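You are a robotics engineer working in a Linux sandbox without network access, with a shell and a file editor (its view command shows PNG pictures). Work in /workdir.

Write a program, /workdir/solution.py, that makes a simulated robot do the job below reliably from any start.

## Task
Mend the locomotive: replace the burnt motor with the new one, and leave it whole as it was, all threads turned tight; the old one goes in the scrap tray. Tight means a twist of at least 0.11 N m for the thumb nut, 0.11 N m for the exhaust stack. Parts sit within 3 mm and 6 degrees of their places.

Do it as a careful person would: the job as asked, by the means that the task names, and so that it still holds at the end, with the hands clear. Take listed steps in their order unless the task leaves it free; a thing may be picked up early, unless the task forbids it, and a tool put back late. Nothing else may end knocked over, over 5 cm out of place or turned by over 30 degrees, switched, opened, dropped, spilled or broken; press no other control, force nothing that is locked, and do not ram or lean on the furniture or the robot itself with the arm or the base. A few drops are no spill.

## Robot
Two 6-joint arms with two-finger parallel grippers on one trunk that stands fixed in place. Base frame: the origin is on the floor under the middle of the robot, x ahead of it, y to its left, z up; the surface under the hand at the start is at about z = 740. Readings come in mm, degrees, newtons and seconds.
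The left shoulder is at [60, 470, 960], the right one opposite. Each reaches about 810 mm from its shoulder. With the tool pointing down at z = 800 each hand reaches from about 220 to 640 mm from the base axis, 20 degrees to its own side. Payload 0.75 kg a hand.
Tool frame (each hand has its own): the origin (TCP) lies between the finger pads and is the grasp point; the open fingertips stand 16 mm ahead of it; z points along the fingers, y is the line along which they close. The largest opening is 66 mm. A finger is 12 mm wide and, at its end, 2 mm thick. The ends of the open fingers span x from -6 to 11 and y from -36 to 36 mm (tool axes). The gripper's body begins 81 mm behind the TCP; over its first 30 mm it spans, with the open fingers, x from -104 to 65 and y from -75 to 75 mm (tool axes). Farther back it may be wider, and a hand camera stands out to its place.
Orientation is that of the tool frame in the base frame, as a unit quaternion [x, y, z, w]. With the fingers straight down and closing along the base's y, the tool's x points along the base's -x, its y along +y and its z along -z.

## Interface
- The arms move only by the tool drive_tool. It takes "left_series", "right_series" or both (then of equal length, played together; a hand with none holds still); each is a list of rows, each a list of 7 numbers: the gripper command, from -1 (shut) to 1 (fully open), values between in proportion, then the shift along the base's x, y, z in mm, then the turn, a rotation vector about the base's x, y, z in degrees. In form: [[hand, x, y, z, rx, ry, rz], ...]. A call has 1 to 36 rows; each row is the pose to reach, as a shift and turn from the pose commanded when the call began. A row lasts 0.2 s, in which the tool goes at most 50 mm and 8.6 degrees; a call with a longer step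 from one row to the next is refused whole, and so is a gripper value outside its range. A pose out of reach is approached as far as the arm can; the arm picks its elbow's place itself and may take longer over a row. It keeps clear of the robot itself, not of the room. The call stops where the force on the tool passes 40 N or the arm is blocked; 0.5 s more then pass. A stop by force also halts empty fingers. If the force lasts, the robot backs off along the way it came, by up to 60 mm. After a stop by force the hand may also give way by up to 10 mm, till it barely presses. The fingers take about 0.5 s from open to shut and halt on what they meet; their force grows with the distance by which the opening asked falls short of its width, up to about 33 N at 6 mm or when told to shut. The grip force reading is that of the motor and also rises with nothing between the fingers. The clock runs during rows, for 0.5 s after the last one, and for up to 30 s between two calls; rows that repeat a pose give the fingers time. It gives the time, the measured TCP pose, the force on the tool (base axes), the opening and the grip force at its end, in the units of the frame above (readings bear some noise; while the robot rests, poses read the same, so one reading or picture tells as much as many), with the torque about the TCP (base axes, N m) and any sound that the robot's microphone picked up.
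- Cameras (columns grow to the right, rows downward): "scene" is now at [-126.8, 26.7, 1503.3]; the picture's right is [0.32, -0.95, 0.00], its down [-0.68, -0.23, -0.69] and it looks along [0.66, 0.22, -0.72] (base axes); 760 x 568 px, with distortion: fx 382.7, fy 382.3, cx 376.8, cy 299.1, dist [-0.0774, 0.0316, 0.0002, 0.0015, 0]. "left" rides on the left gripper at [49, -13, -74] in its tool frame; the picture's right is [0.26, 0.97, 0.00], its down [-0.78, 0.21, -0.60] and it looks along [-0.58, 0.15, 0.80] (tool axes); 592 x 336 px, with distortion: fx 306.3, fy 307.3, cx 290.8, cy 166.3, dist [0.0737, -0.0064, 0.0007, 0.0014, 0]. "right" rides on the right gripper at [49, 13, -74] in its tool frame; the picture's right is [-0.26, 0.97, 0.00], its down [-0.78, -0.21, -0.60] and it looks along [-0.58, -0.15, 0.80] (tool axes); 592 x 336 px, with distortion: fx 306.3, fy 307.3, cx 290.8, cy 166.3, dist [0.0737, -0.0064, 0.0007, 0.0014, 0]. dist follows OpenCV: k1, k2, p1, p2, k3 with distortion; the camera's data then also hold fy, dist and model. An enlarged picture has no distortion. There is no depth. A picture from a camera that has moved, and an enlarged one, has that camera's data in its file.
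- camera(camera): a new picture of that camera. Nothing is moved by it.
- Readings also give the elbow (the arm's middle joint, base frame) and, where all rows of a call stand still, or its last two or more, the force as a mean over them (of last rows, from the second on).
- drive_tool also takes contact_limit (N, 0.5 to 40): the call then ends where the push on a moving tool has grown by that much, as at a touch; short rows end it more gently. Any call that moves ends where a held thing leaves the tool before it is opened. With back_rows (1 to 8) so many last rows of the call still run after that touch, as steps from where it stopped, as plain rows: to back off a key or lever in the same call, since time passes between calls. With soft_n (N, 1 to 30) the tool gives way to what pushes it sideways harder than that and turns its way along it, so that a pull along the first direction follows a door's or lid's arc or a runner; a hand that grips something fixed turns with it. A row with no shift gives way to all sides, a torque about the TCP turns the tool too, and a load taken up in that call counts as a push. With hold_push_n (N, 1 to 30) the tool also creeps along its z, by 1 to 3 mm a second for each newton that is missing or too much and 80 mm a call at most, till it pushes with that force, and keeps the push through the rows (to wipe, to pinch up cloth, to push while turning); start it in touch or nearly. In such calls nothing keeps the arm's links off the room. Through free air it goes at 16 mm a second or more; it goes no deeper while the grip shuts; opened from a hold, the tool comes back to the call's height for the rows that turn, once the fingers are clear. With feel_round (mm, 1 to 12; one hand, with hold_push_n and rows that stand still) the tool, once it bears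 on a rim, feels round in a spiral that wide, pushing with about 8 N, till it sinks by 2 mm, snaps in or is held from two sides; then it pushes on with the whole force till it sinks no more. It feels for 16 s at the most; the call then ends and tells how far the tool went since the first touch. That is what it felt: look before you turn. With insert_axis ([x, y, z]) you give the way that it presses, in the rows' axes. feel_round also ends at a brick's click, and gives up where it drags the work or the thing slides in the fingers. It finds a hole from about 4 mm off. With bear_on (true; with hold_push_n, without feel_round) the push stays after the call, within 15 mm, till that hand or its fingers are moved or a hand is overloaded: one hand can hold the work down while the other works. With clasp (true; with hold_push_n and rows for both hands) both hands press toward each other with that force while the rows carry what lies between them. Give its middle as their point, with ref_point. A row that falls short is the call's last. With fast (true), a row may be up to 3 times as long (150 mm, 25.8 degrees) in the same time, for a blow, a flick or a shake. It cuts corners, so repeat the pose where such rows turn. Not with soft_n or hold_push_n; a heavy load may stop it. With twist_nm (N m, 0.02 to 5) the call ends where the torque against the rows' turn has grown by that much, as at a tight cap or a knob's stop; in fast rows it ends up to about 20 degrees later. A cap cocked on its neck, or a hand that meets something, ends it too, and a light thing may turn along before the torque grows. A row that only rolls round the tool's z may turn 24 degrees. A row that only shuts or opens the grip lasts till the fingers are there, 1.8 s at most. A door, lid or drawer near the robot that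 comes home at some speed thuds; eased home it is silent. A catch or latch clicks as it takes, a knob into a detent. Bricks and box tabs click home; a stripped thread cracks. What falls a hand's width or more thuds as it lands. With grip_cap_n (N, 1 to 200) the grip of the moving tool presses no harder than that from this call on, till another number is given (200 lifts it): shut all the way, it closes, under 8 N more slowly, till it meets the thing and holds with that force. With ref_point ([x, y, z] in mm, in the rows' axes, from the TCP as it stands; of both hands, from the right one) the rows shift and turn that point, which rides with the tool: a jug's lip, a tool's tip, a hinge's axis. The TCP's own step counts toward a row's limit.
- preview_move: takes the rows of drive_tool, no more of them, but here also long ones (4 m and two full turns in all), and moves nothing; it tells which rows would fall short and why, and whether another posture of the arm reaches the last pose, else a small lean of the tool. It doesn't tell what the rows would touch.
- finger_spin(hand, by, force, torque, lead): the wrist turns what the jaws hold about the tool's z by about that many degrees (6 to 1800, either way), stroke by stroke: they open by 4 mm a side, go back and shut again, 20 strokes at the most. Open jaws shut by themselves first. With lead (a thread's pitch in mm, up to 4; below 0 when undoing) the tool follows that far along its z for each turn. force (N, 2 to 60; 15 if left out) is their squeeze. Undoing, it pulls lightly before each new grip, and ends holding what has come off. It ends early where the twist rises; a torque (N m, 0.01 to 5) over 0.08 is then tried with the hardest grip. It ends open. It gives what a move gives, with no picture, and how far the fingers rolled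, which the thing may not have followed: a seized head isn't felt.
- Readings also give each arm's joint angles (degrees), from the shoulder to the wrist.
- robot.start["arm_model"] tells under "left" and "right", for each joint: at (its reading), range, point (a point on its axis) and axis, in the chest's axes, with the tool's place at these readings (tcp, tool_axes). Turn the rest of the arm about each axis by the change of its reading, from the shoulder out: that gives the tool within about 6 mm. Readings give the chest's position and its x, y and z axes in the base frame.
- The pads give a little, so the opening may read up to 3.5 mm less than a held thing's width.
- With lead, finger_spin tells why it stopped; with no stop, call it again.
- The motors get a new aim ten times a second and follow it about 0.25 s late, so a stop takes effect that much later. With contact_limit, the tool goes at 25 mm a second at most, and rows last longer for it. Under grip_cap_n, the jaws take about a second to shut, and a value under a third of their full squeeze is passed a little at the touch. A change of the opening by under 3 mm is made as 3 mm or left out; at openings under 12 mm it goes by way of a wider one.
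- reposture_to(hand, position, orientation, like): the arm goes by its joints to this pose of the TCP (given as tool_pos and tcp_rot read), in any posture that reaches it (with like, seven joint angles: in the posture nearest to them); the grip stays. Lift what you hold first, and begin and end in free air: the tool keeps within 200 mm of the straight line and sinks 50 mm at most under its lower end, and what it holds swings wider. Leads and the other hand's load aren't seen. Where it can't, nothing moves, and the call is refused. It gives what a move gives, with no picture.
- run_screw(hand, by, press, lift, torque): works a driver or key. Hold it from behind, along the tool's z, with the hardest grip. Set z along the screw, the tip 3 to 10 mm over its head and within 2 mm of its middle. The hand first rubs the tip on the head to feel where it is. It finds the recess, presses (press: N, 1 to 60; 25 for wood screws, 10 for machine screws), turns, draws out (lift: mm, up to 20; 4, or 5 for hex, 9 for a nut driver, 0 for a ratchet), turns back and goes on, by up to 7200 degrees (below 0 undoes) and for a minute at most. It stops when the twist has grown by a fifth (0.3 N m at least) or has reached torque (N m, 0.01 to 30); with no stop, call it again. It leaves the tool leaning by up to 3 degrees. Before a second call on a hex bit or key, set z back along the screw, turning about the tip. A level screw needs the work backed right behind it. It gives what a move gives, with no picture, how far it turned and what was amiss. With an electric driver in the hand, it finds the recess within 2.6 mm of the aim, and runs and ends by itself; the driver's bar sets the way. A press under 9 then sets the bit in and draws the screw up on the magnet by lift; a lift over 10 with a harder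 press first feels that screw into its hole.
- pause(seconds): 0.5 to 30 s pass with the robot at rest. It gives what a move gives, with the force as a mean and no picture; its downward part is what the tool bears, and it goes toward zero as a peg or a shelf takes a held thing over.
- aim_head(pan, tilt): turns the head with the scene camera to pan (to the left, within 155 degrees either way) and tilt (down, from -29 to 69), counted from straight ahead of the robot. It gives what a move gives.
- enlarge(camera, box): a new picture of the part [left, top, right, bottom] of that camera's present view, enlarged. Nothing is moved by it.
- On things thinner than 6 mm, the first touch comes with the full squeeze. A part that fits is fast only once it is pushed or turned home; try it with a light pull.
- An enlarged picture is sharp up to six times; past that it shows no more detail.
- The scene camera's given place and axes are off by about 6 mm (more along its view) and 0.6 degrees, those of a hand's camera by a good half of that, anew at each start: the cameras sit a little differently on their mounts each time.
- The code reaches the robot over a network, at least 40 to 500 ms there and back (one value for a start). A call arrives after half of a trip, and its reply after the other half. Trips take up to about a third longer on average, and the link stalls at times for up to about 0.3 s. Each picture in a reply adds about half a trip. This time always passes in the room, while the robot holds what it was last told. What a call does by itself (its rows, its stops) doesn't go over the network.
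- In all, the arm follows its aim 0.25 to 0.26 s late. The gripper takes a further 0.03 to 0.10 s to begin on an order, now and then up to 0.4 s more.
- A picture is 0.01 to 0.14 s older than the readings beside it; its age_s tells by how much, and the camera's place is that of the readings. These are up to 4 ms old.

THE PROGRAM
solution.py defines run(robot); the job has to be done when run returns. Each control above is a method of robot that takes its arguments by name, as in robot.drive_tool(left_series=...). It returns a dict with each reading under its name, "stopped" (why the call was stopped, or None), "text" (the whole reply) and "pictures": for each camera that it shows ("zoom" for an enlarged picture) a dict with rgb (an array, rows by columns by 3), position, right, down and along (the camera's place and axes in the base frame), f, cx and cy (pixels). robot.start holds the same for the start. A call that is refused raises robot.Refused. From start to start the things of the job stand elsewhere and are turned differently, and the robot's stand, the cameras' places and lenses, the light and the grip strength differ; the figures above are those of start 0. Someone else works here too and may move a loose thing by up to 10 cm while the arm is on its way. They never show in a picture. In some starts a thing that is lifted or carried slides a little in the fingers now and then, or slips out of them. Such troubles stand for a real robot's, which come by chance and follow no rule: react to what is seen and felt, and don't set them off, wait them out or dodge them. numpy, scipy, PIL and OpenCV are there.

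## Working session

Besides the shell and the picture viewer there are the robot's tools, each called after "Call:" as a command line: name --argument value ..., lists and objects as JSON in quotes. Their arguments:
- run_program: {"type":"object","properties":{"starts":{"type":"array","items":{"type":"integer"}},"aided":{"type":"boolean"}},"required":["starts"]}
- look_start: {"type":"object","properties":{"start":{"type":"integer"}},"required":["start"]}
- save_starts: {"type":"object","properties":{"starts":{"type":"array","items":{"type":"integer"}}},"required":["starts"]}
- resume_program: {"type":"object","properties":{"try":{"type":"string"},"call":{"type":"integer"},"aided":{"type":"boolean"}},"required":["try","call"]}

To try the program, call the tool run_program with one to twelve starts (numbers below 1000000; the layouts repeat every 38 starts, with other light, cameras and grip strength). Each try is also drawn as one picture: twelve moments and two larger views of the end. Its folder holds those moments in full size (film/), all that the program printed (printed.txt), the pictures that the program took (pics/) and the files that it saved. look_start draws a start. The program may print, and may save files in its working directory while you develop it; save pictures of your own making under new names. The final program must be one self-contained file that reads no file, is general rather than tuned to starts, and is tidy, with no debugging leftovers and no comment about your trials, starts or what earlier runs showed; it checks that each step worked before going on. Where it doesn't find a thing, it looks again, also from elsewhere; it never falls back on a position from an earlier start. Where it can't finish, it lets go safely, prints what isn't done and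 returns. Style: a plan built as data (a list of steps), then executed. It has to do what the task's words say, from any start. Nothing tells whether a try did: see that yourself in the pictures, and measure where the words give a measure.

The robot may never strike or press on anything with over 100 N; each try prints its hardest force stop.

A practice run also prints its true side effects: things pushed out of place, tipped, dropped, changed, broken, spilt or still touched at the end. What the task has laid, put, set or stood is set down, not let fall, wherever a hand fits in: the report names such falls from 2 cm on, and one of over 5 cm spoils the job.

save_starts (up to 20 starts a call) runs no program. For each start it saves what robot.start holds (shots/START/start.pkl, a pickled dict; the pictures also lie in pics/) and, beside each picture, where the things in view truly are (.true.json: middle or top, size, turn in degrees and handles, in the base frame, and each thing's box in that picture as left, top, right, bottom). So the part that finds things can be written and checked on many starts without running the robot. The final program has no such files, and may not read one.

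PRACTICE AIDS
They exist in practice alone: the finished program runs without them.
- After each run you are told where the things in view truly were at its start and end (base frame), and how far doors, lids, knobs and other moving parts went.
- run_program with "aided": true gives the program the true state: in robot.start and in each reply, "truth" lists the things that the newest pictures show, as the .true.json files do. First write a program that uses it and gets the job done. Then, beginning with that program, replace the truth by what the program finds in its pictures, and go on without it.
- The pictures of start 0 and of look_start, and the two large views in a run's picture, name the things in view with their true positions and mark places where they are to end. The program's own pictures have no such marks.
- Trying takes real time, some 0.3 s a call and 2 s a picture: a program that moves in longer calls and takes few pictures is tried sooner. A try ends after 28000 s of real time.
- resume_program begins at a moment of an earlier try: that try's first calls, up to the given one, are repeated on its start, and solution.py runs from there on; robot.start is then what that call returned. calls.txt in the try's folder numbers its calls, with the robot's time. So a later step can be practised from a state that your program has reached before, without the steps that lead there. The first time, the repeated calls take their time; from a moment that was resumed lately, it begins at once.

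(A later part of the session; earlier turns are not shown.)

View /tmp/m.png

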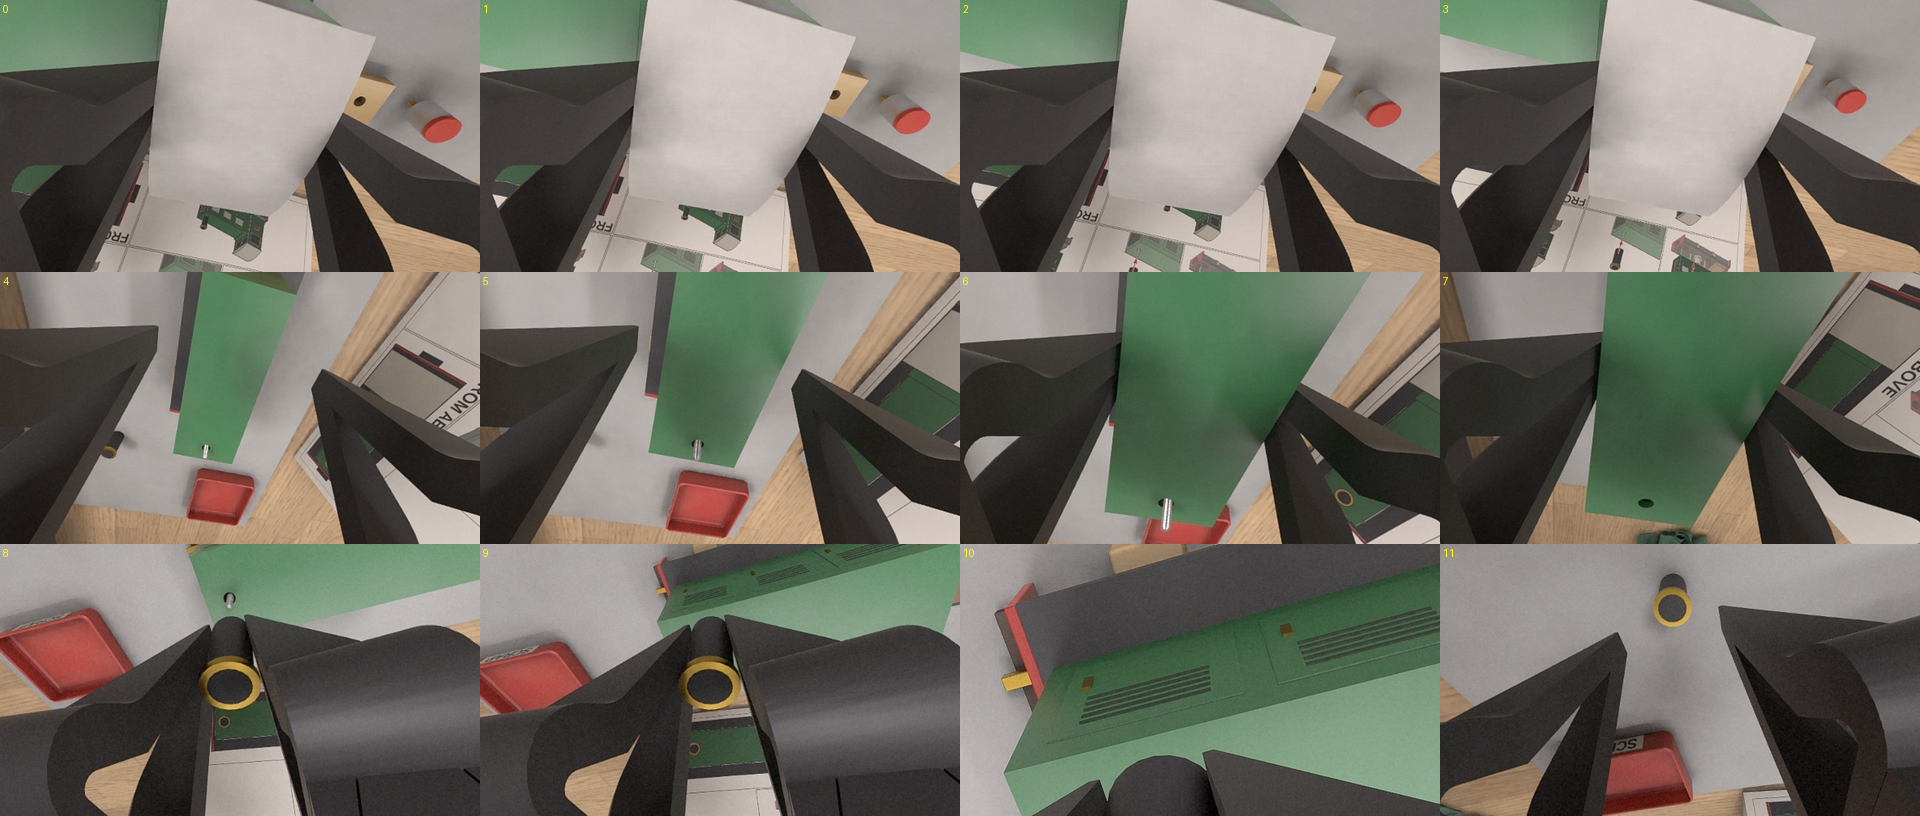

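```bash
cd /workdir; ls; ls dev; wc -l dev/*.py
```

```text
dev
pics
runs
shots
solution.py
start0
__pycache__
arm.py
arm_old.py
ba.py
crop.py
dbg.py
ex.py
fing_ba.py
in_ba.py
kin.py
lib0.py
loco_ba.py
model.py
model2.py
mont.py
par.pkl
par2.pkl
parts.py
shots.py
t_find.py
vis.py
world.py
  270 dev/arm.py
  241 dev/arm_old.py
   47 dev/ba.py
   16 dev/crop.py
   42 dev/dbg.py
   67 dev/ex.py
   40 dev/fing_ba.py
   24 dev/in_ba.py
   26 dev/kin.py
   38 dev/lib0.py
   29 dev/loco_ba.py
   48 dev/model.py
   29 dev/model2.py
   13 dev/mont.py
  133 dev/parts.py
    7 dev/shots.py
   17 dev/t_find.py
  307 dev/vis.py
  130 dev/world.py
 1524 total
```

```bash
cd /workdir; cat dev/vis.py
```

```text
import math
import cv2
import numpy as np
from scipy.spatial import ConvexHull
from scipy.spatial.transform import Rotation


# ---------------------------------------------------------------- poses

def rot(vector):
    """Rotation matrix of a rotation vector in degrees."""
    return cv2.Rodrigues(np.radians(np.asarray(vector, float)))[0]


def rotvec(matrix):
    return np.degrees(Rotation.from_matrix(matrix[:3, :3]).as_rotvec())


def pose(position=(0, 0, 0), rotation=None):
    T = np.eye(4)
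    T[:3, 3] = position
    if rotation is not None:
        T[:3, :3] = rotation
    return T


def inv(T):
    return pose(-T[:3, :3].T @ T[:3, 3], T[:3, :3].T)


def apply(T, points):
    return np.asarray(points, float) @ T[:3, :3].T + T[:3, 3]


def twist(x, pivot):
    """The motion that turns by x[3:] about the pivot and shifts by x[:3]."""
    R = rot(x[3:])
    return pose(pivot - R @ pivot + x[:3], R)


def offset(A, B):
    """Shift and turn that lead from pose A to pose B."""
    return np.r_[B[:3, 3] - A[:3, 3], rotvec(B[:3, :3] @ A[:3, :3].T)]


# ---------------------------------------------------------------- shapes

def box(x, y, z):
    return np.array([(a, b, c) for a in x for b in y for c in z], float)


def drum(radius, z, at=(0, 0), sides=28):
    angles = np.arange(sides) * 2 * math.pi / sides
    radius = radius * (1 + 3.3 / sides ** 2)
    return np.array([(at[0] + radius * math.cos(a), at[1] + radius * math.sin(a), h) for h in z for a in angles])


class Shape:
    """A rigid thing made of convex solids, each given as (corners, colour). A solid without a colour only hides."""

    def __init__(self, solids):
        self.solids, corners, edges, normals = [], [], [], []
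        count = 0
        for points, colour in solids:
            hull = ConvexHull(points)
            planes = hull.equations
            middle = points.mean(0)
            unique = planes[np.unique(planes.round(4) + 0.0, axis=0, return_index=True)[1]]
            self.solids.append((unique, middle, np.linalg.norm(points - middle, axis=1).max(), colour))
            for a, face in enumerate(hull.simplices):
                for k, b in enumerate(hull.neighbors[a]):
                    if colour is not None and a < b and planes[a, :3] @ planes[b, :3] < 0.99999:
                        edges.append(np.delete(face, k) + count)
                        normals.append((planes[a, :3], planes[b, :3]))
            corners.append(points)
            count += len(points)
        self.corners = np.vstack(corners)
        self.edges = np.array(edges, int).reshape(-1, 2)
        self.normals = np.array(normals).reshape(-1, 2, 3)
        self.sharp = (self.normals[:, 0] * self.normals[:, 1]).sum(1) < 0.85


def cast(bodies, eye, rays):
    """Distance, shaded colour (NaN where unknown) and body index of what each unit ray meets first."""
    depth = np.full(len(rays), np.inf)
    colours = np.full((len(rays), 3), np.nan)
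    owner = np.full(len(rays), -1)
    for index, (shape, T) in enumerate(bodies):
        origin, local = apply(inv(T), eye), rays @ T[:3, :3]
        for planes, middle, radius, colour in shape.solids:
            reach = middle - origin
            span = reach @ reach - radius ** 2
            near = np.flatnonzero(local @ reach > (math.sqrt(span) if span > 0 else -np.inf))
            if not len(near):
                continue
            slope = local[near] @ planes[:, :3].T
            slope[np.abs(slope) < 1e-9] = 1e-9
            t = -(planes[:, :3] @ origin + planes[:, 3]) / slope
            entries = np.where(slope < 0, t, -np.inf)
            entry = entries.max(1)
            hit = (entry < np.where(slope > 0, t, np.inf).min(1)) & (entry > 0) & (entry < depth[near])
            near = near[hit]
            depth[near], owner[near] = entry[hit], index
            if colour is None:
                colours[near] = np.nan
            else:
                upward = planes[entries[hit].argmax(1), :3] @ T[2, :3]
                colours[near] = np.outer(0.65 + 0.35 * upward, colour)
    return depth, colours, owner


# ---------------------------------------------------------------- pictures

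TONES = np.array([[1 / 3, 1 / 3, 1 / 3], [1.6, -1.6, 0], [0.8, 0.8, -1.6]], np.float32)


def tones(rgb):
    """Log brightness and two colour ratios: their steps at an edge do not depend on the light's strength or cast."""
    return np.log(np.asarray(rgb, np.float32) + 20) @ TONES.T


class View:
    """A picture with its lens and the camera's pose (x right, y down, z along the view)."""

    def __init__(self, picture):
        self.rgb = np.asarray(picture["rgb"])
        self.height, self.width = self.rgb.shape[:2]
        self.f = picture["f"]
        self.K = np.array([[self.f, 0, picture["cx"]], [0, picture.get("fy", self.f), picture["cy"]], [0, 0, 1.0]])
        self.dist = np.array(picture.get("dist", np.zeros(5)), float)
        axes = np.array([picture["right"], picture["down"], picture["along"]], float).T
        self.pose = pose(picture["position"], Rotation.from_matrix(axes).as_matrix())
        self.smooth = cv2.GaussianBlur(self.rgb.astype(np.float32), (0, 0), 0.6)
        self.tones = tones(self.smooth)

    def project(self, points):
        local = apply(inv(self.pose), points)
        xy = local[..., :2] / np.maximum(local[..., 2:], 1e-6)
        x, y = np.clip(xy[..., 0], -1.8, 1.8), np.clip(xy[..., 1], -1.8, 1.8)
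        k1, k2, p1, p2, k3 = self.dist
        r2 = x * x + y * y
        gain = 1 + r2 * (k1 + r2 * (k2 + r2 * k3))
        bent = np.stack([x * gain + 2 * p1 * x * y + p2 * (r2 + 2 * x * x),
                         y * gain + 2 * p2 * x * y + p1 * (r2 + 2 * y * y)], -1)
        return bent * self.K.diagonal()[:2] + self.K[:2, 2]

    def rays(self, pixels):
        xy = cv2.undistortPoints(np.asarray(pixels, float).reshape(-1, 1, 2), self.K, self.dist)[:, 0]
        rays = np.c_[xy, np.ones(len(xy))] @ self.pose[:3, :3].T
        return rays / np.linalg.norm(rays, axis=1, keepdims=True)

    def on_level(self, pixels, z):
        """Where the rays of these pixels meet the level plane at height z."""
        eye, rays = self.pose[:3, 3], self.rays(pixels)
        return eye + rays * ((z - eye[2]) / rays[:, 2:])

    def inside(self, pixels, margin=0):
        return ((pixels >= margin) & (pixels <= np.array([self.width, self.height]) - 1 - margin)).all(-1)


def sample(image, pixels):
    pixels = pixels.astype(np.float32)
    return cv2.remap(image, pixels[..., 0], pixels[..., 1], cv2.INTER_LINEAR, borderMode=cv2.BORDER_REPLICATE)


# ---------------------------------------------------------------- fitting shapes to pictures

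def outline(view, bodies, wanted, spacing=4.0):
    """Points on the visible edges of the wanted bodies, with their normals in the picture and the tone step to expect."""
    eye = view.pose[:3, 3]
    found = []
    for index in wanted:
        shape, T = bodies[index]
        ends = shape.corners[shape.edges]
        facing = np.einsum("ekc,ec->ek", shape.normals, apply(inv(T), eye) - ends[:, 0]) > 0
        shown = np.flatnonzero((facing[:, 0] != facing[:, 1]) | (facing.all(1) & shape.sharp))
        if not len(shown):
            continue
        ends = apply(T, ends[shown])
        along = ends[:, 1] - ends[:, 0]
        length = np.linalg.norm(along, axis=1)
        closest = ends[:, 0] + along * np.clip(((eye - ends[:, 0]) * along).sum(1) / length ** 2, 0, 1)[:, None]
        steps = np.r_[0, np.cumsum(length * view.f / np.linalg.norm(closest - eye, axis=1) / spacing)]
        marks = np.arange(0.5, steps[-1])
        edge = np.searchsorted(steps, marks) - 1
        share = (marks - steps[edge]) / np.diff(steps)[edge]
        found.append(np.c_[ends[edge, 0] + along[edge] * share[:, None], along[edge] / length[edge, None],
                           np.full(len(edge), index), shown[edge], share])
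    found = np.vstack(found) if found else np.zeros((0, 9))
    found = found[((found[:, :3] - eye) @ view.pose[:3, 2] > 15) & view.inside(view.project(found[:, :3]), 3)]
    if not len(found):
        return found[:, :3], found[:, :2], found[:, :3], found[:, 6:]
    points = found[:, :3]
    pixels = view.project(points)
    tangent = view.project(points + 0.2 * found[:, 3:6]) - pixels
    normal = tangent[:, ::-1] * (1, -1) / (np.linalg.norm(tangent, axis=1, keepdims=True) + 1e-9)
    distance = np.linalg.norm(points - eye, axis=1)
    depth, colours, _ = cast(bodies, eye, np.vstack([(points - eye) / distance[:, None],
                                                     view.rays(pixels - 1.5 * normal), view.rays(pixels + 1.5 * normal)]))
    depth, colours = depth.reshape(3, -1), colours.reshape(3, -1, 3)
    step = tones(colours[2]) - tones(colours[1])
    keep = (depth[0] > distance - 0.15) & (np.linalg.norm(np.nan_to_num(step), axis=1) > 0.15)
    return points[keep], normal[keep], step[keep], found[keep, 6:]


def search_edges(view, pixels, normal, step, reach):
    """For each point: how far along its normal the picture shows the expected step, and how well it does (0 to 1)."""
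    shifts = np.arange(-reach - 2, reach + 2.1, 0.5)
    line = pixels[:, None] + normal[:, None] * shifts[:, None]
    profile = sample(view.tones, line)
    change = profile[:, 4:] - profile[:, :-4]
    size = np.linalg.norm(step, axis=1, keepdims=True)
    agreement = np.einsum("nsc,nc->ns", change, step / size)
    quality = np.tanh(np.maximum(agreement, 0) / (0.08 + 0.25 * size)) * np.clip(agreement / (np.linalg.norm(change, axis=2) + 1e-6), 0, 1)
    peak = (agreement[:, 2:-2] >= agreement[:, 1:-3]) & (agreement[:, 2:-2] >= agreement[:, 3:-1])
    rating = quality[:, 2:-2] * peak * np.exp(-0.5 * (shifts[4:-4] / (0.8 * reach)) ** 2)
    best = rating.argmax(1) + 2
    rows = np.arange(len(best))[:, None]
    plain = sample(view.smooth, line)
    slope = (plain[:, 3:-1] - plain[:, 1:-3])[rows, best[:, None] + np.arange(-2, 3)]
    weight = np.maximum(np.einsum("nsc,nc->ns", slope, slope[:, 2]), 0)
    weight = (weight - 0.8 * weight.min(1, keepdims=True)) + 1e-6
    fine = weight @ np.arange(-1, 1.1, 0.5) / weight.sum(1)
    return shifts[best + 2] + 1.2 * fine, quality[rows[:, 0], best] * (rating.max(1) > 0.1)


def jacobian(view, points, normal, pivot):
    base = view.project(points)
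    return np.stack([((view.project(apply(twist(0.02 * unit, pivot), points)) - base) * normal).sum(1) / 0.02
                     for unit in np.eye(6)], 1)


def coarse_guesses(view, points, normal, step, reach, turns, count):
    """The best few shifts and turns of the outline in the picture, as displacements of its points."""
    blur = max(1.2, reach / 14)
    stride = max(1, round(blur * 0.8))
    soft = cv2.GaussianBlur(view.tones, (0, 0), blur)
    gy, gx = np.gradient(soft * 2.5 * blur, axis=(0, 1))
    pad = int(reach) + 2
    field = np.pad(np.concatenate([gx, gy], 2), ((pad, pad), (pad, pad), (0, 0)))
    grid = np.arange(-(int(reach) // stride), int(reach) // stride + 1) * stride
    pick = np.unique(np.linspace(0, len(points) - 1, 260).astype(int))
    size = np.linalg.norm(step[pick], axis=1)
    probe = (normal[pick, :, None] * (step[pick] / size[:, None])[:, None]).reshape(-1, 6).astype(np.float32)
    pixels = view.project(points)
    middle = pixels.mean(0)
    guesses = []
    for turn in turns:
        turned = middle + (pixels - middle) @ rot((0, 0, turn))[:2, :2].T
        at = np.clip(turned[pick].round().astype(int), 0, (view.width - 1, view.height - 1)) + pad
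        patches = field[at[:, 1, None, None] + grid[:, None], at[:, 0, None, None] + grid]
        response = np.einsum("nyxc,nc->nyx", patches, probe) / (0.08 + 0.4 * size[:, None, None])
        score = np.tanh(response).clip(-0.3).mean(0).astype(np.float32)
        for y, x in np.argwhere(score == cv2.dilate(score, np.ones((5, 5)))):
            guesses.append((score[y, x], turned + (grid[x], grid[y]) - pixels))
    guesses.sort(key=lambda guess: -guess[0])
    chosen = []
    for _, shift in guesses[:60]:
        if all(np.abs(shift - other).max() > 3 * blur for other in chosen):
            chosen.append(shift)
    return chosen[:count]


class Fit:
    """The motion that lays some bodies on their edges in a picture; `score` is the share of the outline that was found."""

    def __init__(self, x, pivot, score=0.0, count=0, info=None):
        self.x, self.motion, self.score, self.count = x, twist(x, pivot), score, count
        self.info = np.zeros((6, 6)) if info is None else info


def refine(view, bodies, moving, pivot, sigma, x, reaches):
    """Gauss-Newton on the edge distances, from the motion x, with a prior of the given spread around no motion."""
    prior = np.diag(1 / np.square(sigma))
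    for reach in reaches:
        motion = twist(x, pivot)
        moved = [(shape, motion @ T if i in moving else T) for i, (shape, T) in enumerate(bodies)]
        points, normal, step, _ = outline(view, moved, moving)
        if len(points) < 8:
            return Fit(x, pivot)
        for _ in range(2):
            pixels = view.project(points)
            gap, quality = search_edges(view, pixels, normal, step, reach)
            J = jacobian(view, points, normal, pivot + x[:3])
            dx = np.zeros(6)
            for scale in (reach, reach / 2, reach / 4, reach / 4):
                weight = quality / (1 + ((gap - J @ dx) / scale) ** 2) ** 2
                info = (J.T * weight) @ J / (1.0 + 0.4 * reach) ** 2
                dx = np.linalg.solve(info + prior, (J.T * weight) @ gap / (1.0 + 0.4 * reach) ** 2 - prior @ x)
            points = apply(twist(dx, pivot + x[:3]), points)
            x = np.r_[x[:3] + dx[:3], rotvec(rot(dx[3:]) @ rot(x[3:]))]
    support = quality * np.exp(-0.5 * ((gap - J @ dx) / 0.8) ** 2)
    return Fit(x, pivot, support.mean(), len(points), info)


def fit(view, bodies, moving, pivot, sigma, reach=0, turns=(0,), tries=3):
    """Move the given bodies together till they match the picture; with a reach (pixels), first search that far."""
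    sigma, pivot = np.asarray(sigma, float), np.asarray(pivot, float)
    starts = [np.zeros(6)]
    points, normal, step, _ = outline(view, bodies, moving)
    if reach and len(points) >= 8:
        J = np.vstack([jacobian(view, points, np.tile(axis, (len(points), 1)), pivot) for axis in np.eye(2)])
        starts = [np.linalg.solve(J.T @ J / len(points) + np.diag(4 / sigma ** 2), J.T @ shift.T.ravel() / len(points))
                  for shift in coarse_guesses(view, points, normal, step, reach, turns, tries)]
    fits = [refine(view, bodies, moving, pivot, sigma, x, (8, 4) if reach > 15 else (4,)) for x in starts]
    best = max(fits, key=lambda f: f.score * f.count ** 0.25 * math.exp(-0.004 * np.sum((f.x / sigma) ** 2)))
    return refine(view, bodies, moving, pivot, sigma, best.x, (3, 2))
```

```bash
cd /workdir; cat dev/parts.py
```

```text
from vis import *
from dataclasses import dataclass


# ---------------------------------------------------------------- the things
# Work frame: the origin lies on the floor under the middle of the chassis, y points to the cab's end, z up.
# A loose part has its own frame, with the origin in the middle of its foot.

TABLE_TOP, BOARD_TOP, DECK_TOP = 740.0, 752.0, 794.0
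BOARD_X, BOARD_Y = (-190.0, 120.0), (-380.0, 380.0)
GREY, WOOD, BEECH, SLEEPER = (135, 132, 130), (170, 130, 90), (175, 135, 85), (70, 52, 45)
BRASS, DULL_BRASS, STEEL, LEAD = (215, 170, 60), (130, 95, 26), (160, 155, 150), (150, 150, 165)
BLACK, SLATE, RED, GREEN, WHITE = (45, 43, 45), (85, 84, 90), (160, 50, 45), (55, 105, 60), (200, 192, 188)


def around(half, middle=0.0):
    return middle - half, middle + half


def board_solids():
    solids = [(box(around(1000), around(1000), (700, TABLE_TOP)), WOOD), (box(BOARD_X, BOARD_Y, (TABLE_TOP, BOARD_TOP)), GREY),
              (box(around(20.1, 25), around(20.1, 190.4), (BOARD_TOP, 770)), BEECH), (drum(4.7, (769, 770.05), (25, 190.4), 12), SLEEPER)]
    solids += [(box(around(35.9), around(5.1, 29.1 * k), (BOARD_TOP, 755.2)), SLEEPER) for k in range(-4, 5)]
    for s in (-1, 1):
        solids += [(box(around(2, 17.5 * s), around(125.3), (755.2, 760)), BRASS),
                   (box(around(39.6), around(1.4, 109.5 * s), (BOARD_TOP, 771)), BEECH)]
        solids += [(box(around(8, 37.9 * t), around(8.9, 72.8 * s), (BOARD_TOP, 779.2)), BEECH) for t in (-1, 1)]
    return solids


def chassis_solids():
    solids = [(box(around(42.25), around(104.2), (792, DECK_TOP)), SLATE), (box(around(38.9), around(104.2), (782.3, 792)), BLACK),
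              (box(around(27), around(104.2), (766, 782.3)), BLACK),
              (np.vstack([box(around(36.7), around(22.6, 72.2), [DECK_TOP]), box(around(34.3), around(20.2, 72.2), [803.3])]), WOOD),
              (drum(5.4, (793, 794.05), (0, -14), 14), (15, 15, 15)),
              (drum(2.8, (DECK_TOP, 852.7), (0, -86.1), 12), DULL_BRASS), (drum(2, (852.7, 866.5), (0, -86.1), 10), STEEL)]
    for s in (-1, 1):
        solids += [(box(around(41.7), (104.2 * s, 107.4 * s), (766.8, DECK_TOP)), RED),
                   (box(around(11.8), (107.4 * s, 114.2 * s), (781.5, 790.7)), BLACK),
                   (box(around(38.8), around(6.3, 35.5 * s), (778.9, 788)), BRASS),
                   (box(around(8), around(1.4, 68 * s - 28.3), (DECK_TOP, 798.3)), BLACK),
                   (drum(4, (DECK_TOP, 824), (0, 32 * s - 14), 12), DULL_BRASS), (drum(2, (824, 844), (0, 32 * s - 14), 10), STEEL)]
        solids += [(box(around(1.4, 22 * s), around(8, y), (DECK_TOP, 798.3)), BLACK) for y in (22.1, -82.3)]
    inner, outer = (drum(radius, (DECK_TOP, 800.3), (0, -14), 16).reshape(2, 16, 3) for radius in (12.3, 15.45))
    return solids + [(np.vstack([ring[:, [k - 1, k]].reshape(-1, 3) for ring in (inner, outer)]), (225, 218, 205)) for k in range(16)]


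def cab_solids():
    arch = [(41.3 * t, 104.2 - 8.1 * t * t) for t in np.linspace(-1, 1, 11)] + [(-41.3, 94.1), (41.3, 94.1)]
    solids = [(box(around(39.2), around(25.05), (0, 95)), GREEN), (np.array([(x, y, z) for y in around(27.15) for x, z in arch]), WHITE),
              (box(around(27.9), (-35.9, -25.05), (62.2, 65.1)), GREEN), (box(around(39.6), around(10.1), (29.5, 42.7)), (200, 110, 70)),
              (box(around(39.5), around(18.3), (57.6, 87.3)), BRASS), (box(around(39.7), around(16.45), (59.45, 85.45)), BLACK)]
    for s in (-1, 1):
        solids += [(box(around(12.3, 18.1 * s), around(25.35), (69.5, 89.4)), BRASS),
                   (box(around(10.45, 18.1 * s), around(25.55), (71.35, 87.55)), BLACK)]
    return solids


def bonnet_solids():
    solids = [(box(around(26.1), around(72.1), (0, 62)), GREEN), (box(around(20.1), (-72.9, -72.1), (7.8, 54.4)), (110, 80, 35)),
              (drum(3.2, (61, 62.05), (0, -58), 12), (15, 20, 15))]
    return solids + [(box(around(27.1), around(1.25, y), (19.6, 26.6)), BRASS) for y in (28.3, -15.9, -60.1)]


def motor_solids(can, cap):
    return [(drum(12.05, (15, 40.3)), can), (drum(12.05, (40.3, 45)), cap), (drum(3.8, (0, 15), sides=12), DULL_BRASS)]


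def finger_solids(s):
    tip = [(9.4, -0.1, 16.2), (9.4, 1.6, 16.2), (-0.5, -0.1, 15.7), (-0.5, 1.6, 15.7),
           (15.2, 4.55, -30), (18.6, 21.9, -30), (-16.8, 4.4, -30), (-16.8, 21.9, -30)]
    root = [(15.2, 4, -30.1), (19, 23, -30.1), (-17, 4, -30.1), (-17, 23, -30.1), (-32, 7.5, -70), (-32, 45, -70), (26, 5, -70), (26, 45, -70)]
    knuckle = drum(12, (4, 46), (15, -46), 12)[:, [0, 2, 1]]
    return [(np.array(corners) * (1, s, 1), colour) for corners, colour in ((tip, (35, 32, 30)), (root, None), (knuckle, None))]


BOARD, CHASSIS = Shape(board_solids()), Shape(chassis_solids())
FINGERS = {s: Shape(finger_solids(s)) for s in (-1, 1)}
BACKDROP = Shape([(box(around(900), around(900), (400, 410)), (400, 400, 400))])
ROUND = tuple(range(0, 360, 30))


@dataclass
class Part:
    shape: Shape
    colour: tuple               # a colour that tells it from the board ...
    mark: tuple                 # ... and the middle of what has it
    likeness: tuple = (0,)      # turns about its upright axis that leave it alike
    place: tuple = None         # its foot on the chassis
    hold: float = 0.0           # the height at which the pads take it ...
    spins: tuple = (0,)         # ... with the tool turned by one of these
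    width: float = 0.0          # between the pads
    entry: float = 0.0          # how far over its place it meets its guides ...
    key: tuple = (0, 0, 0)      # ... with this point
    lift: float = 0.0           # how far over its place it is clear of the rest
    thread: float = 0.0         # degrees for which its thread surely holds

    @property
    def bounds(self):
        return np.array([self.shape.corners.min(0), self.shape.corners.max(0)])


def nut(y):
    shape = Shape([(drum(10, (4, 12)), (200, 155, 45)), (drum(5.5, (0, 4), sides=14), DULL_BRASS), (drum(2.3, (11, 12.05), sides=12), (70, 45, 12))])
    return Part(shape, (190, 145, 40), (0, 0, 9), ROUND, (0, y, 834), 8.2, (0,), 20, 12, lift=32, thread=2060)


def motor(can, cap, colour, mark):
    return Part(Shape(motor_solids(can, cap)), colour, mark, ROUND, (0, -14, 779), 33, (0,), 24, 15, lift=45)


PARTS = {
    "cab": Part(Shape(cab_solids()), GREEN, (0, 0, 45), (0,), (0, 72.3, DECK_TOP), 82, (0, 180), 52, 10, lift=78),
    "stack": Part(Shape([(drum(7.9, (0, 30)), (30, 30, 30)), (drum(9.55, (30, 33)), BRASS), (drum(6.8, (32, 33.1)), BLACK)]),
                  (45, 42, 38), (0, 0, 17), ROUND, (0, -86.1, 856), 11, (0,), 16, 12, lift=32, thread=1650),
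    "bonnet": Part(Shape(bonnet_solids()), GREEN, (0, 0, 40), (0,), (0, -28.1, DECK_TOP), 42, (90, -90), 52, 14, (0, -58, 60), 90),
    "rear nut": nut(18),
    "front nut": nut(-46),
    "ballast": Part(Shape([(box(around(14.9), around(42), (0, 10)), LEAD)] + [(drum(3.1, (9, 10.05), (0, y), 12), BLACK) for y in (-32, 32)]),
                    (120, 120, 138), (0, 0, 8), (0, 180), (0, -14, 824), 8, (90,), 30, 22, lift=42),
    "burnt motor": motor((75, 50, 32), (75, 70, 72), (65, 50, 42), (0, 0, 32)),
    "new motor": motor((165, 160, 158), (200, 70, 60), (190, 62, 55), (0, 0, 43)),
    "tray": Part(Shape([(np.vstack([drum(6, (0, 22), (x, y), 8) for x in (-39, 39) for y in (-49, 49)]), (150, 50, 45))]),
                 (150, 50, 45), (0, 0, 14), (0, 180)),
}
TRAY_FLOOR = 4.0

# Boxes (low corner, high corner) that the gripper keeps out of: the board and what is fixed on it, and what may stand round it.
FIXED_BOXES = np.array([[(-1000, -1000, 700), (1000, 1000, BOARD_TOP)], [(5, 170, 740), (45, 211, 770)],
                        [(-46, -126, 740), (46, 126, DECK_TOP)], [(-37, 49, 740), (37, 95, 804)],
                        [(-4, 14, 740), (4, 22, 846)], [(-4, -50, 740), (4, -42, 846)], [(-3, -89, 740), (3, -83, 868)],
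                        [(185, -1000, 740), (1000, 1000, 1010)], [(-1000, 490, 740), (1000, 1000, 880)],
                        [(-1000, -1000, 740), (1000, -490, 880)], [(-1000, -1000, 740), (-230, 1000, 835)]], float)
```

```bash
cd /workdir; cat dev/arm.py
```

```text
from vis import *


# ---------------------------------------------------------------- arms

JOINTS = [0, 1, 3, 4, 5, 6]
CREEP = np.array([0.04, 0.04, 0.12, 0.4, 0.45, 0.04])      # share of its play that a joint makes up in one call
ERROR_SPREAD = np.array([0.7, 0.7, 0.7, 2.0, 1.6, 3.5, 8.0, 8.0, 4.0])
OPEN_GAP = 66.0
MISHAPS = ("force on the tool", "left the tool", "blocked")
PAD = np.array([3.5, 0.0, 10.0])                            # the point of the tool between the middles of the pads


class Trouble(Exception):
    """A step did not go as it should."""


def downward(yaw=0.0, lean=(0, 0, 0)):
    """The tool pointing down, turned by yaw about the vertical and then leant by a rotation vector."""
    return rot(lean) @ rot((0, 0, yaw)) @ np.diag([-1.0, 1.0, -1.0])


def raised(T, height):
    return pose((0, 0, height)) @ T


class Chain:
    """The joints of one arm, from the robot's own model."""

    def __init__(self, start, name):
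        model = start["arm_model"][name]
        chest = pose(start["chest position"], np.array(start["chest axes"]).T)
        self.zero = np.array(model["at"])[JOINTS]
        self.limits = np.array(model["range"])[JOINTS].T
        self.points = apply(chest, np.array(model["point"])[JOINTS])
        axes = np.array(model["axis"])[JOINTS] @ chest[:3, :3].T
        self.axes = axes / np.linalg.norm(axes, axis=1, keepdims=True)
        self.tool = chest @ pose(model["tcp"], Rotation.from_matrix(np.array(model["tool_axes"]).T).as_matrix())
        self.wrist = apply(inv(self.tool), self.points[4])
        self.length = np.linalg.norm(self.points[2] - self.points[1]) + np.linalg.norm(self.points[4] - self.points[2])

    def forward(self, q):
        """The tool's pose, and its shift and turn for one degree of each joint."""
        T, axes, points = np.eye(4), [], []
        for axis, point, angle in zip(self.axes, self.points, q - self.zero):
            axes.append(T[:3, :3] @ axis)
            points.append(apply(T, point))
            T = T @ twist(np.r_[0, 0, 0, axis * angle], point)
        T = T @ self.tool
        axes = np.array(axes)
        return T, np.vstack([np.radians(np.cross(axes, T[:3, 3] - points)).T, axes.T])

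    def stretch(self, T):
        """How far the wrist is from the shoulder with the tool at T."""
        return np.linalg.norm(apply(T, self.wrist) - self.points[1])

    def within_reach(self, T):
        """T, drawn toward the shoulder as far as the arm's length asks."""
        arm = apply(T, self.wrist) - self.points[1]
        return pose(arm * min(0, (self.length - 1.5) / np.linalg.norm(arm) - 1)) @ T

    def inverse(self, T, q):
        """The joint angles near q for this pose."""
        if self.stretch(T) < self.length - 0.2:
            for _ in range(40):
                now, J = self.forward(q)
                step = np.linalg.solve(J.T @ J + 1e-3 * np.eye(6), J.T @ offset(now, T))
                q = q + step * min(1, 12 / (np.abs(step).max() + 1e-9))
                q[2] = max(q[2], 14.0)
                if np.abs(step).max() < 2e-3:
                    return q
        raise Trouble("a pose is out of reach")


class Hand:
    """One arm. Its poses are true poses in the work frame; what its camera sees of the work keeps them true."""

    def __init__(self, robot, name):
        self.robot, self.name = robot, name
        self.side = 1 if name == "left" else -1
        self.chain = Chain(robot.start, name)
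        self.frame = np.eye(4)              # the work frame in the base frame
        axes = np.array([[0.2555, 0.9668, 0.0005], [-0.7757, 0.205, -0.5968], [-0.577, 0.1524, 0.8024]])
        axes *= np.outer((self.side, 1, 1), (1, self.side, 1))
        self.stated_mount = self.mount = pose((49, -13 * self.side, -74.2), Rotation.from_matrix(axes.T).as_matrix())
        self.error = np.zeros(9)            # joint offsets, then a shift
        self.doubt = np.diag(ERROR_SPREAD ** 2)
        self.slack = np.zeros(6)            # where each command lies within its joint's play
        self.grip = 1.0
        self.q = np.array(robot.start[name + "_joint angles"])[JOINTS]
        self.read(robot.start)

    def read(self, reply):
        reading = pose(reply[self.name + "_tool_pos"], Rotation.from_quat(reply[self.name + "_tcp_rot"]).as_matrix())
        q = np.array(reply[self.name + "_joint angles"])[JOINTS]
        T, J = self.chain.forward(q)
        weighted = J.T * [4, 4, 4, 1, 1, 1]
        q = q + np.linalg.solve(weighted @ J + np.eye(6), weighted @ offset(T, reading))
        travel = min(np.linalg.norm((q - self.q)[:5]) + 0.2 * abs(q[5] - self.q[5]), 40)
        self.doubt = self.doubt + np.diag(np.r_[[0.001] * 6, [0.03] * 3] * travel)
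        self.q = q
        self.gap = reply[self.name + "_finger_gap"]

    def view(self, box=None):
        """A picture of the hand's camera, or of a part of its view."""
        if box is None:
            view = View(self.robot.camera(camera=self.name)["pictures"][self.name])
        else:
            view = View(self.robot.enlarge(camera=self.name, box=box)["pictures"]["zoom"])
        self.q = self.chain.inverse(view.pose @ inv(self.stated_mount), self.q)
        view.pose = self.pose @ self.mount
        return view

    def pose_at(self, q):
        return inv(self.frame) @ pose(self.error[6:]) @ self.chain.forward(q + self.error[:6])[0]

    @property
    def pose(self):
        return self.pose_at(self.q)

    def stretch(self, T):
        return self.chain.stretch(pose(-self.error[6:]) @ self.frame @ T)

    def joints_for(self, T):
        """The joint readings for a pose, drawn in to the arm's reach."""
        T = self.chain.within_reach(pose(-self.error[6:]) @ self.frame @ T)
        q = self.chain.inverse(T, self.q + self.error[:6]) - self.error[:6]
        q[5] = (q[5] + 180) % 360 - 180
        if (q < self.chain.limits[0] + 2).any() or (q > self.chain.limits[1] - 2).any():
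            raise Trouble("a pose is past a joint's limit")
        return q

    def sensitivity(self):
        """How the tool's shift and turn depend on the errors."""
        return np.kron(np.eye(2), self.frame[:3, :3].T) @ np.c_[self.chain.forward(self.q + self.error[:6])[1], np.eye(6)[:, :3]]

    def spread(self):
        """How unsure the tool's shift and turn are."""
        H = self.sensitivity()
        return np.sqrt(np.diag(H @ self.doubt @ H.T))

    def learn(self, T, info):
        """Take in that the tool is seen at T; info weighs the shift and turn about the TCP."""
        noise = np.linalg.inv(info + 1e-4 * np.eye(6)) + np.diag([0.1] * 3 + [0.05] * 3) ** 2
        H = self.sensitivity()
        gain = self.doubt @ H.T @ np.linalg.inv(H @ self.doubt @ H.T + noise)
        goal = twist(H @ gain @ offset(self.pose, T), self.pose[:3, 3]) @ self.pose
        for aim in (T, goal):
            self.error += gain @ offset(self.pose, aim)
        self.doubt = self.doubt - gain @ H @ self.doubt

    def friction(self, q):
        """For each joint: its command less its reading without friction, and how far friction holds it back (degrees)."""
        reach = 0.306 * math.sin(math.radians(q[1] + 11.2)) + 0.3 * math.sin(math.radians(q[1] + q[2]))
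        return np.array([0, -0.15 - 2.05 * reach, -0.55, 0, 0, 0]), np.array([0.33, 0.2 + 1.2 * reach, 0.55, 0.2, 0.24, 0.32])

    def drive(self, rows, slack, **options):
        """Run the rows, and note where the commands now lie in their play; slack is where they would if no joint had moved."""
        before = self.q
        reply = self.robot.drive_tool(**{self.name + "_series": [[self.grip, *map(float, row)] for row in rows]}, **options)
        self.read(reply)
        went = self.q - before
        sag, play = self.friction(self.q)
        edge = play * (1 - CREEP)
        sliding = (np.abs(went) > CREEP * play + 0.1) & (went * (slack - went) > -0.1 * np.abs(went))
        self.slack = np.where(sliding, np.sign(went) * edge, np.clip(slack - went, -edge, edge))
        why = reply["stopped"] or ""
        if "now the measured" in why:
            self.slack = np.clip(-sag, -edge, edge)
        if any(mishap in why for mishap in MISHAPS):
            raise Trouble(why)
        return reply

    def follow(self, path, **options):
        """Drive along joint readings; each joint that is to move gets its play on top. Returns how many of them one call took."""
        at, slack, rows, count = self.q, self.slack, [], 0
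        origin = last = self.chain.forward(at + self.friction(at)[0] + slack)[0]
        for q in path:
            sag, play = self.friction(q)
            lead = np.where(np.abs(q - at) > 0.1, np.sign(q - at) * play * (1 - CREEP), np.clip(slack + q - at, -play, play))
            T = self.chain.forward(q + sag + lead)[0]
            step = offset(last, T)
            parts = math.ceil(max(np.linalg.norm(step[:3]) / 49, np.linalg.norm(step[3:]) / 8.55, 1e-9))
            if len(rows) + parts > 36:
                break
            rows += [offset(origin, twist(step * (k + 1) / parts, last[:3, 3]) @ last) for k in range(parts)]
            at, slack, last, count = q, lead, T, count + 1
        self.stopped = self.drive(rows, at - self.q + slack, **options)["stopped"]
        if not self.stopped:
            self.slack = np.where(np.abs(at - self.q) < 1.5, 0.5 * (slack + np.clip(slack + at - self.q, -play, play)), self.slack)
        return count

    def line(self, T, step=35.0, turn=7.0):
        """Joint readings along the straight way to T; the last joint turns the way round that its range allows."""
        goal = self.joints_for(T)
        start, end = (self.chain.forward(np.r_[q[:5], 0])[0] for q in (self.q, goal))
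        way, roll = offset(start, end), goal[5] - self.q[5]
        swing = np.linalg.norm(way[3:] + (0, 0, self.side * roll))
        count = math.ceil(max(np.linalg.norm(way[:3]) / step, swing / turn, abs(roll) / 12, 1e-9))
        q, path = np.r_[self.q[:5], 0], []
        for share in np.arange(1, count + 1) / count:
            q = self.chain.inverse(self.chain.within_reach(twist(way * share, start[:3, 3]) @ start), q)
            path.append(np.r_[q[:5], q[5] + self.q[5] + share * roll])
        return path

    def move(self, T, step=35.0):
        """Go straight to T, by at most `step` in each row."""
        path = self.line(T, step)
        while path:
            path = path[self.follow(path):]

    def shift(self, way, step=4.0):
        """Shift the command (base axes) without turning it; friction is not made up for."""
        way = np.r_[way, 0, 0, 0]
        count = min(36, math.ceil(np.linalg.norm(way) / step + 1e-9))
        change = np.linalg.solve(self.chain.forward(self.q)[1], way)
        self.drive([way * (k + 1) / count for k in range(count)], self.slack + change)

    def steer(self, goal, point, depth=0.4):
        """One short shift that takes a point of the tool to the goal in spite of friction; depth weighs a miss in height.

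        The arm takes turns only in coarse steps, so fine work is done with shifts alone.
        """
        T, J = self.chain.forward(self.q)
        lever = J[:3] + np.radians(np.cross(J[3:].T, T[:3, :3] @ point)).T
        changes = np.linalg.inv(J)[:, :3]
        way = self.frame[:3, :3] @ (goal - apply(self.pose, point))
        play = self.friction(self.q)[1]
        grid = np.stack(np.meshgrid(*[np.linspace(-1, 1, 11)] * 3), -1).reshape(-1, 3)
        best = way
        for span in (1.8, 0.5, 0.12, 0.03):
            tried = best + grid * span * (0.5, 1, 1) @ np.linalg.inv(changes[:3]).T
            slack = self.slack + tried @ changes.T
            went = slack - (1 - CREEP) * np.clip(slack, -play, play)
            miss = (went @ lever.T - way) * (1, 1, depth)
            taken_up = slack - went - self.slack
            best = tried[np.argmin((miss ** 2).sum(1) + (taken_up[:, :3] ** 2) @ (0.15, 0.15, 0.3))]
        self.shift(best)

    def ease(self, goal, point, within=0.4, depth=0.25, tries=7):
        """Steer till a point of the tool is that near the goal."""
        for _ in range(tries):
            if np.linalg.norm((apply(self.pose, point) - goal) * (1, 1, depth)) < within:
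                return
            self.steer(goal, point, depth)

    def plumb(self, goal, point, step=5.0):
        """Take a point of the tool straight up or down to the goal."""
        height = apply(self.pose, point)[2] - goal[2]
        for rest in np.linspace(height, 0, math.ceil(abs(height) / step) + 1)[1:]:
            self.steer(goal + (0, 0, rest), point, 0.6)

    def press(self, force, seconds=2.0, **options):
        """Sink till the tool bears down with this force."""
        return self.drive([np.zeros(6)] * round(seconds / 0.2), self.slack, hold_push_n=force, insert_axis=[0, 0, -1], **options)

    def roll_to(self, angle, step=8.4, **options):
        """Roll round the middle of the pads till the last joint reads this angle."""
        centre = apply(self.chain.forward(self.q)[0], PAD)
        path = [self.q]
        for roll in np.linspace(self.q[5], angle, math.ceil(abs(angle - self.q[5]) / step + 1e-9) + 1)[1:]:
            T = self.chain.forward(np.r_[self.q[:5], roll])[0]
            path.append(self.chain.inverse(self.chain.within_reach(pose(centre - apply(T, PAD)) @ T), np.r_[path[-1][:5], roll]))
        path, self.stopped = path[1:], None
        while path and not self.stopped:
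            path = path[self.follow(path, **options):]

    def set_gap(self, gap):
        self.grip = float(np.clip(2 * gap / OPEN_GAP - 1, -1, 1))
        self.drive([np.zeros(6)], self.slack)
```

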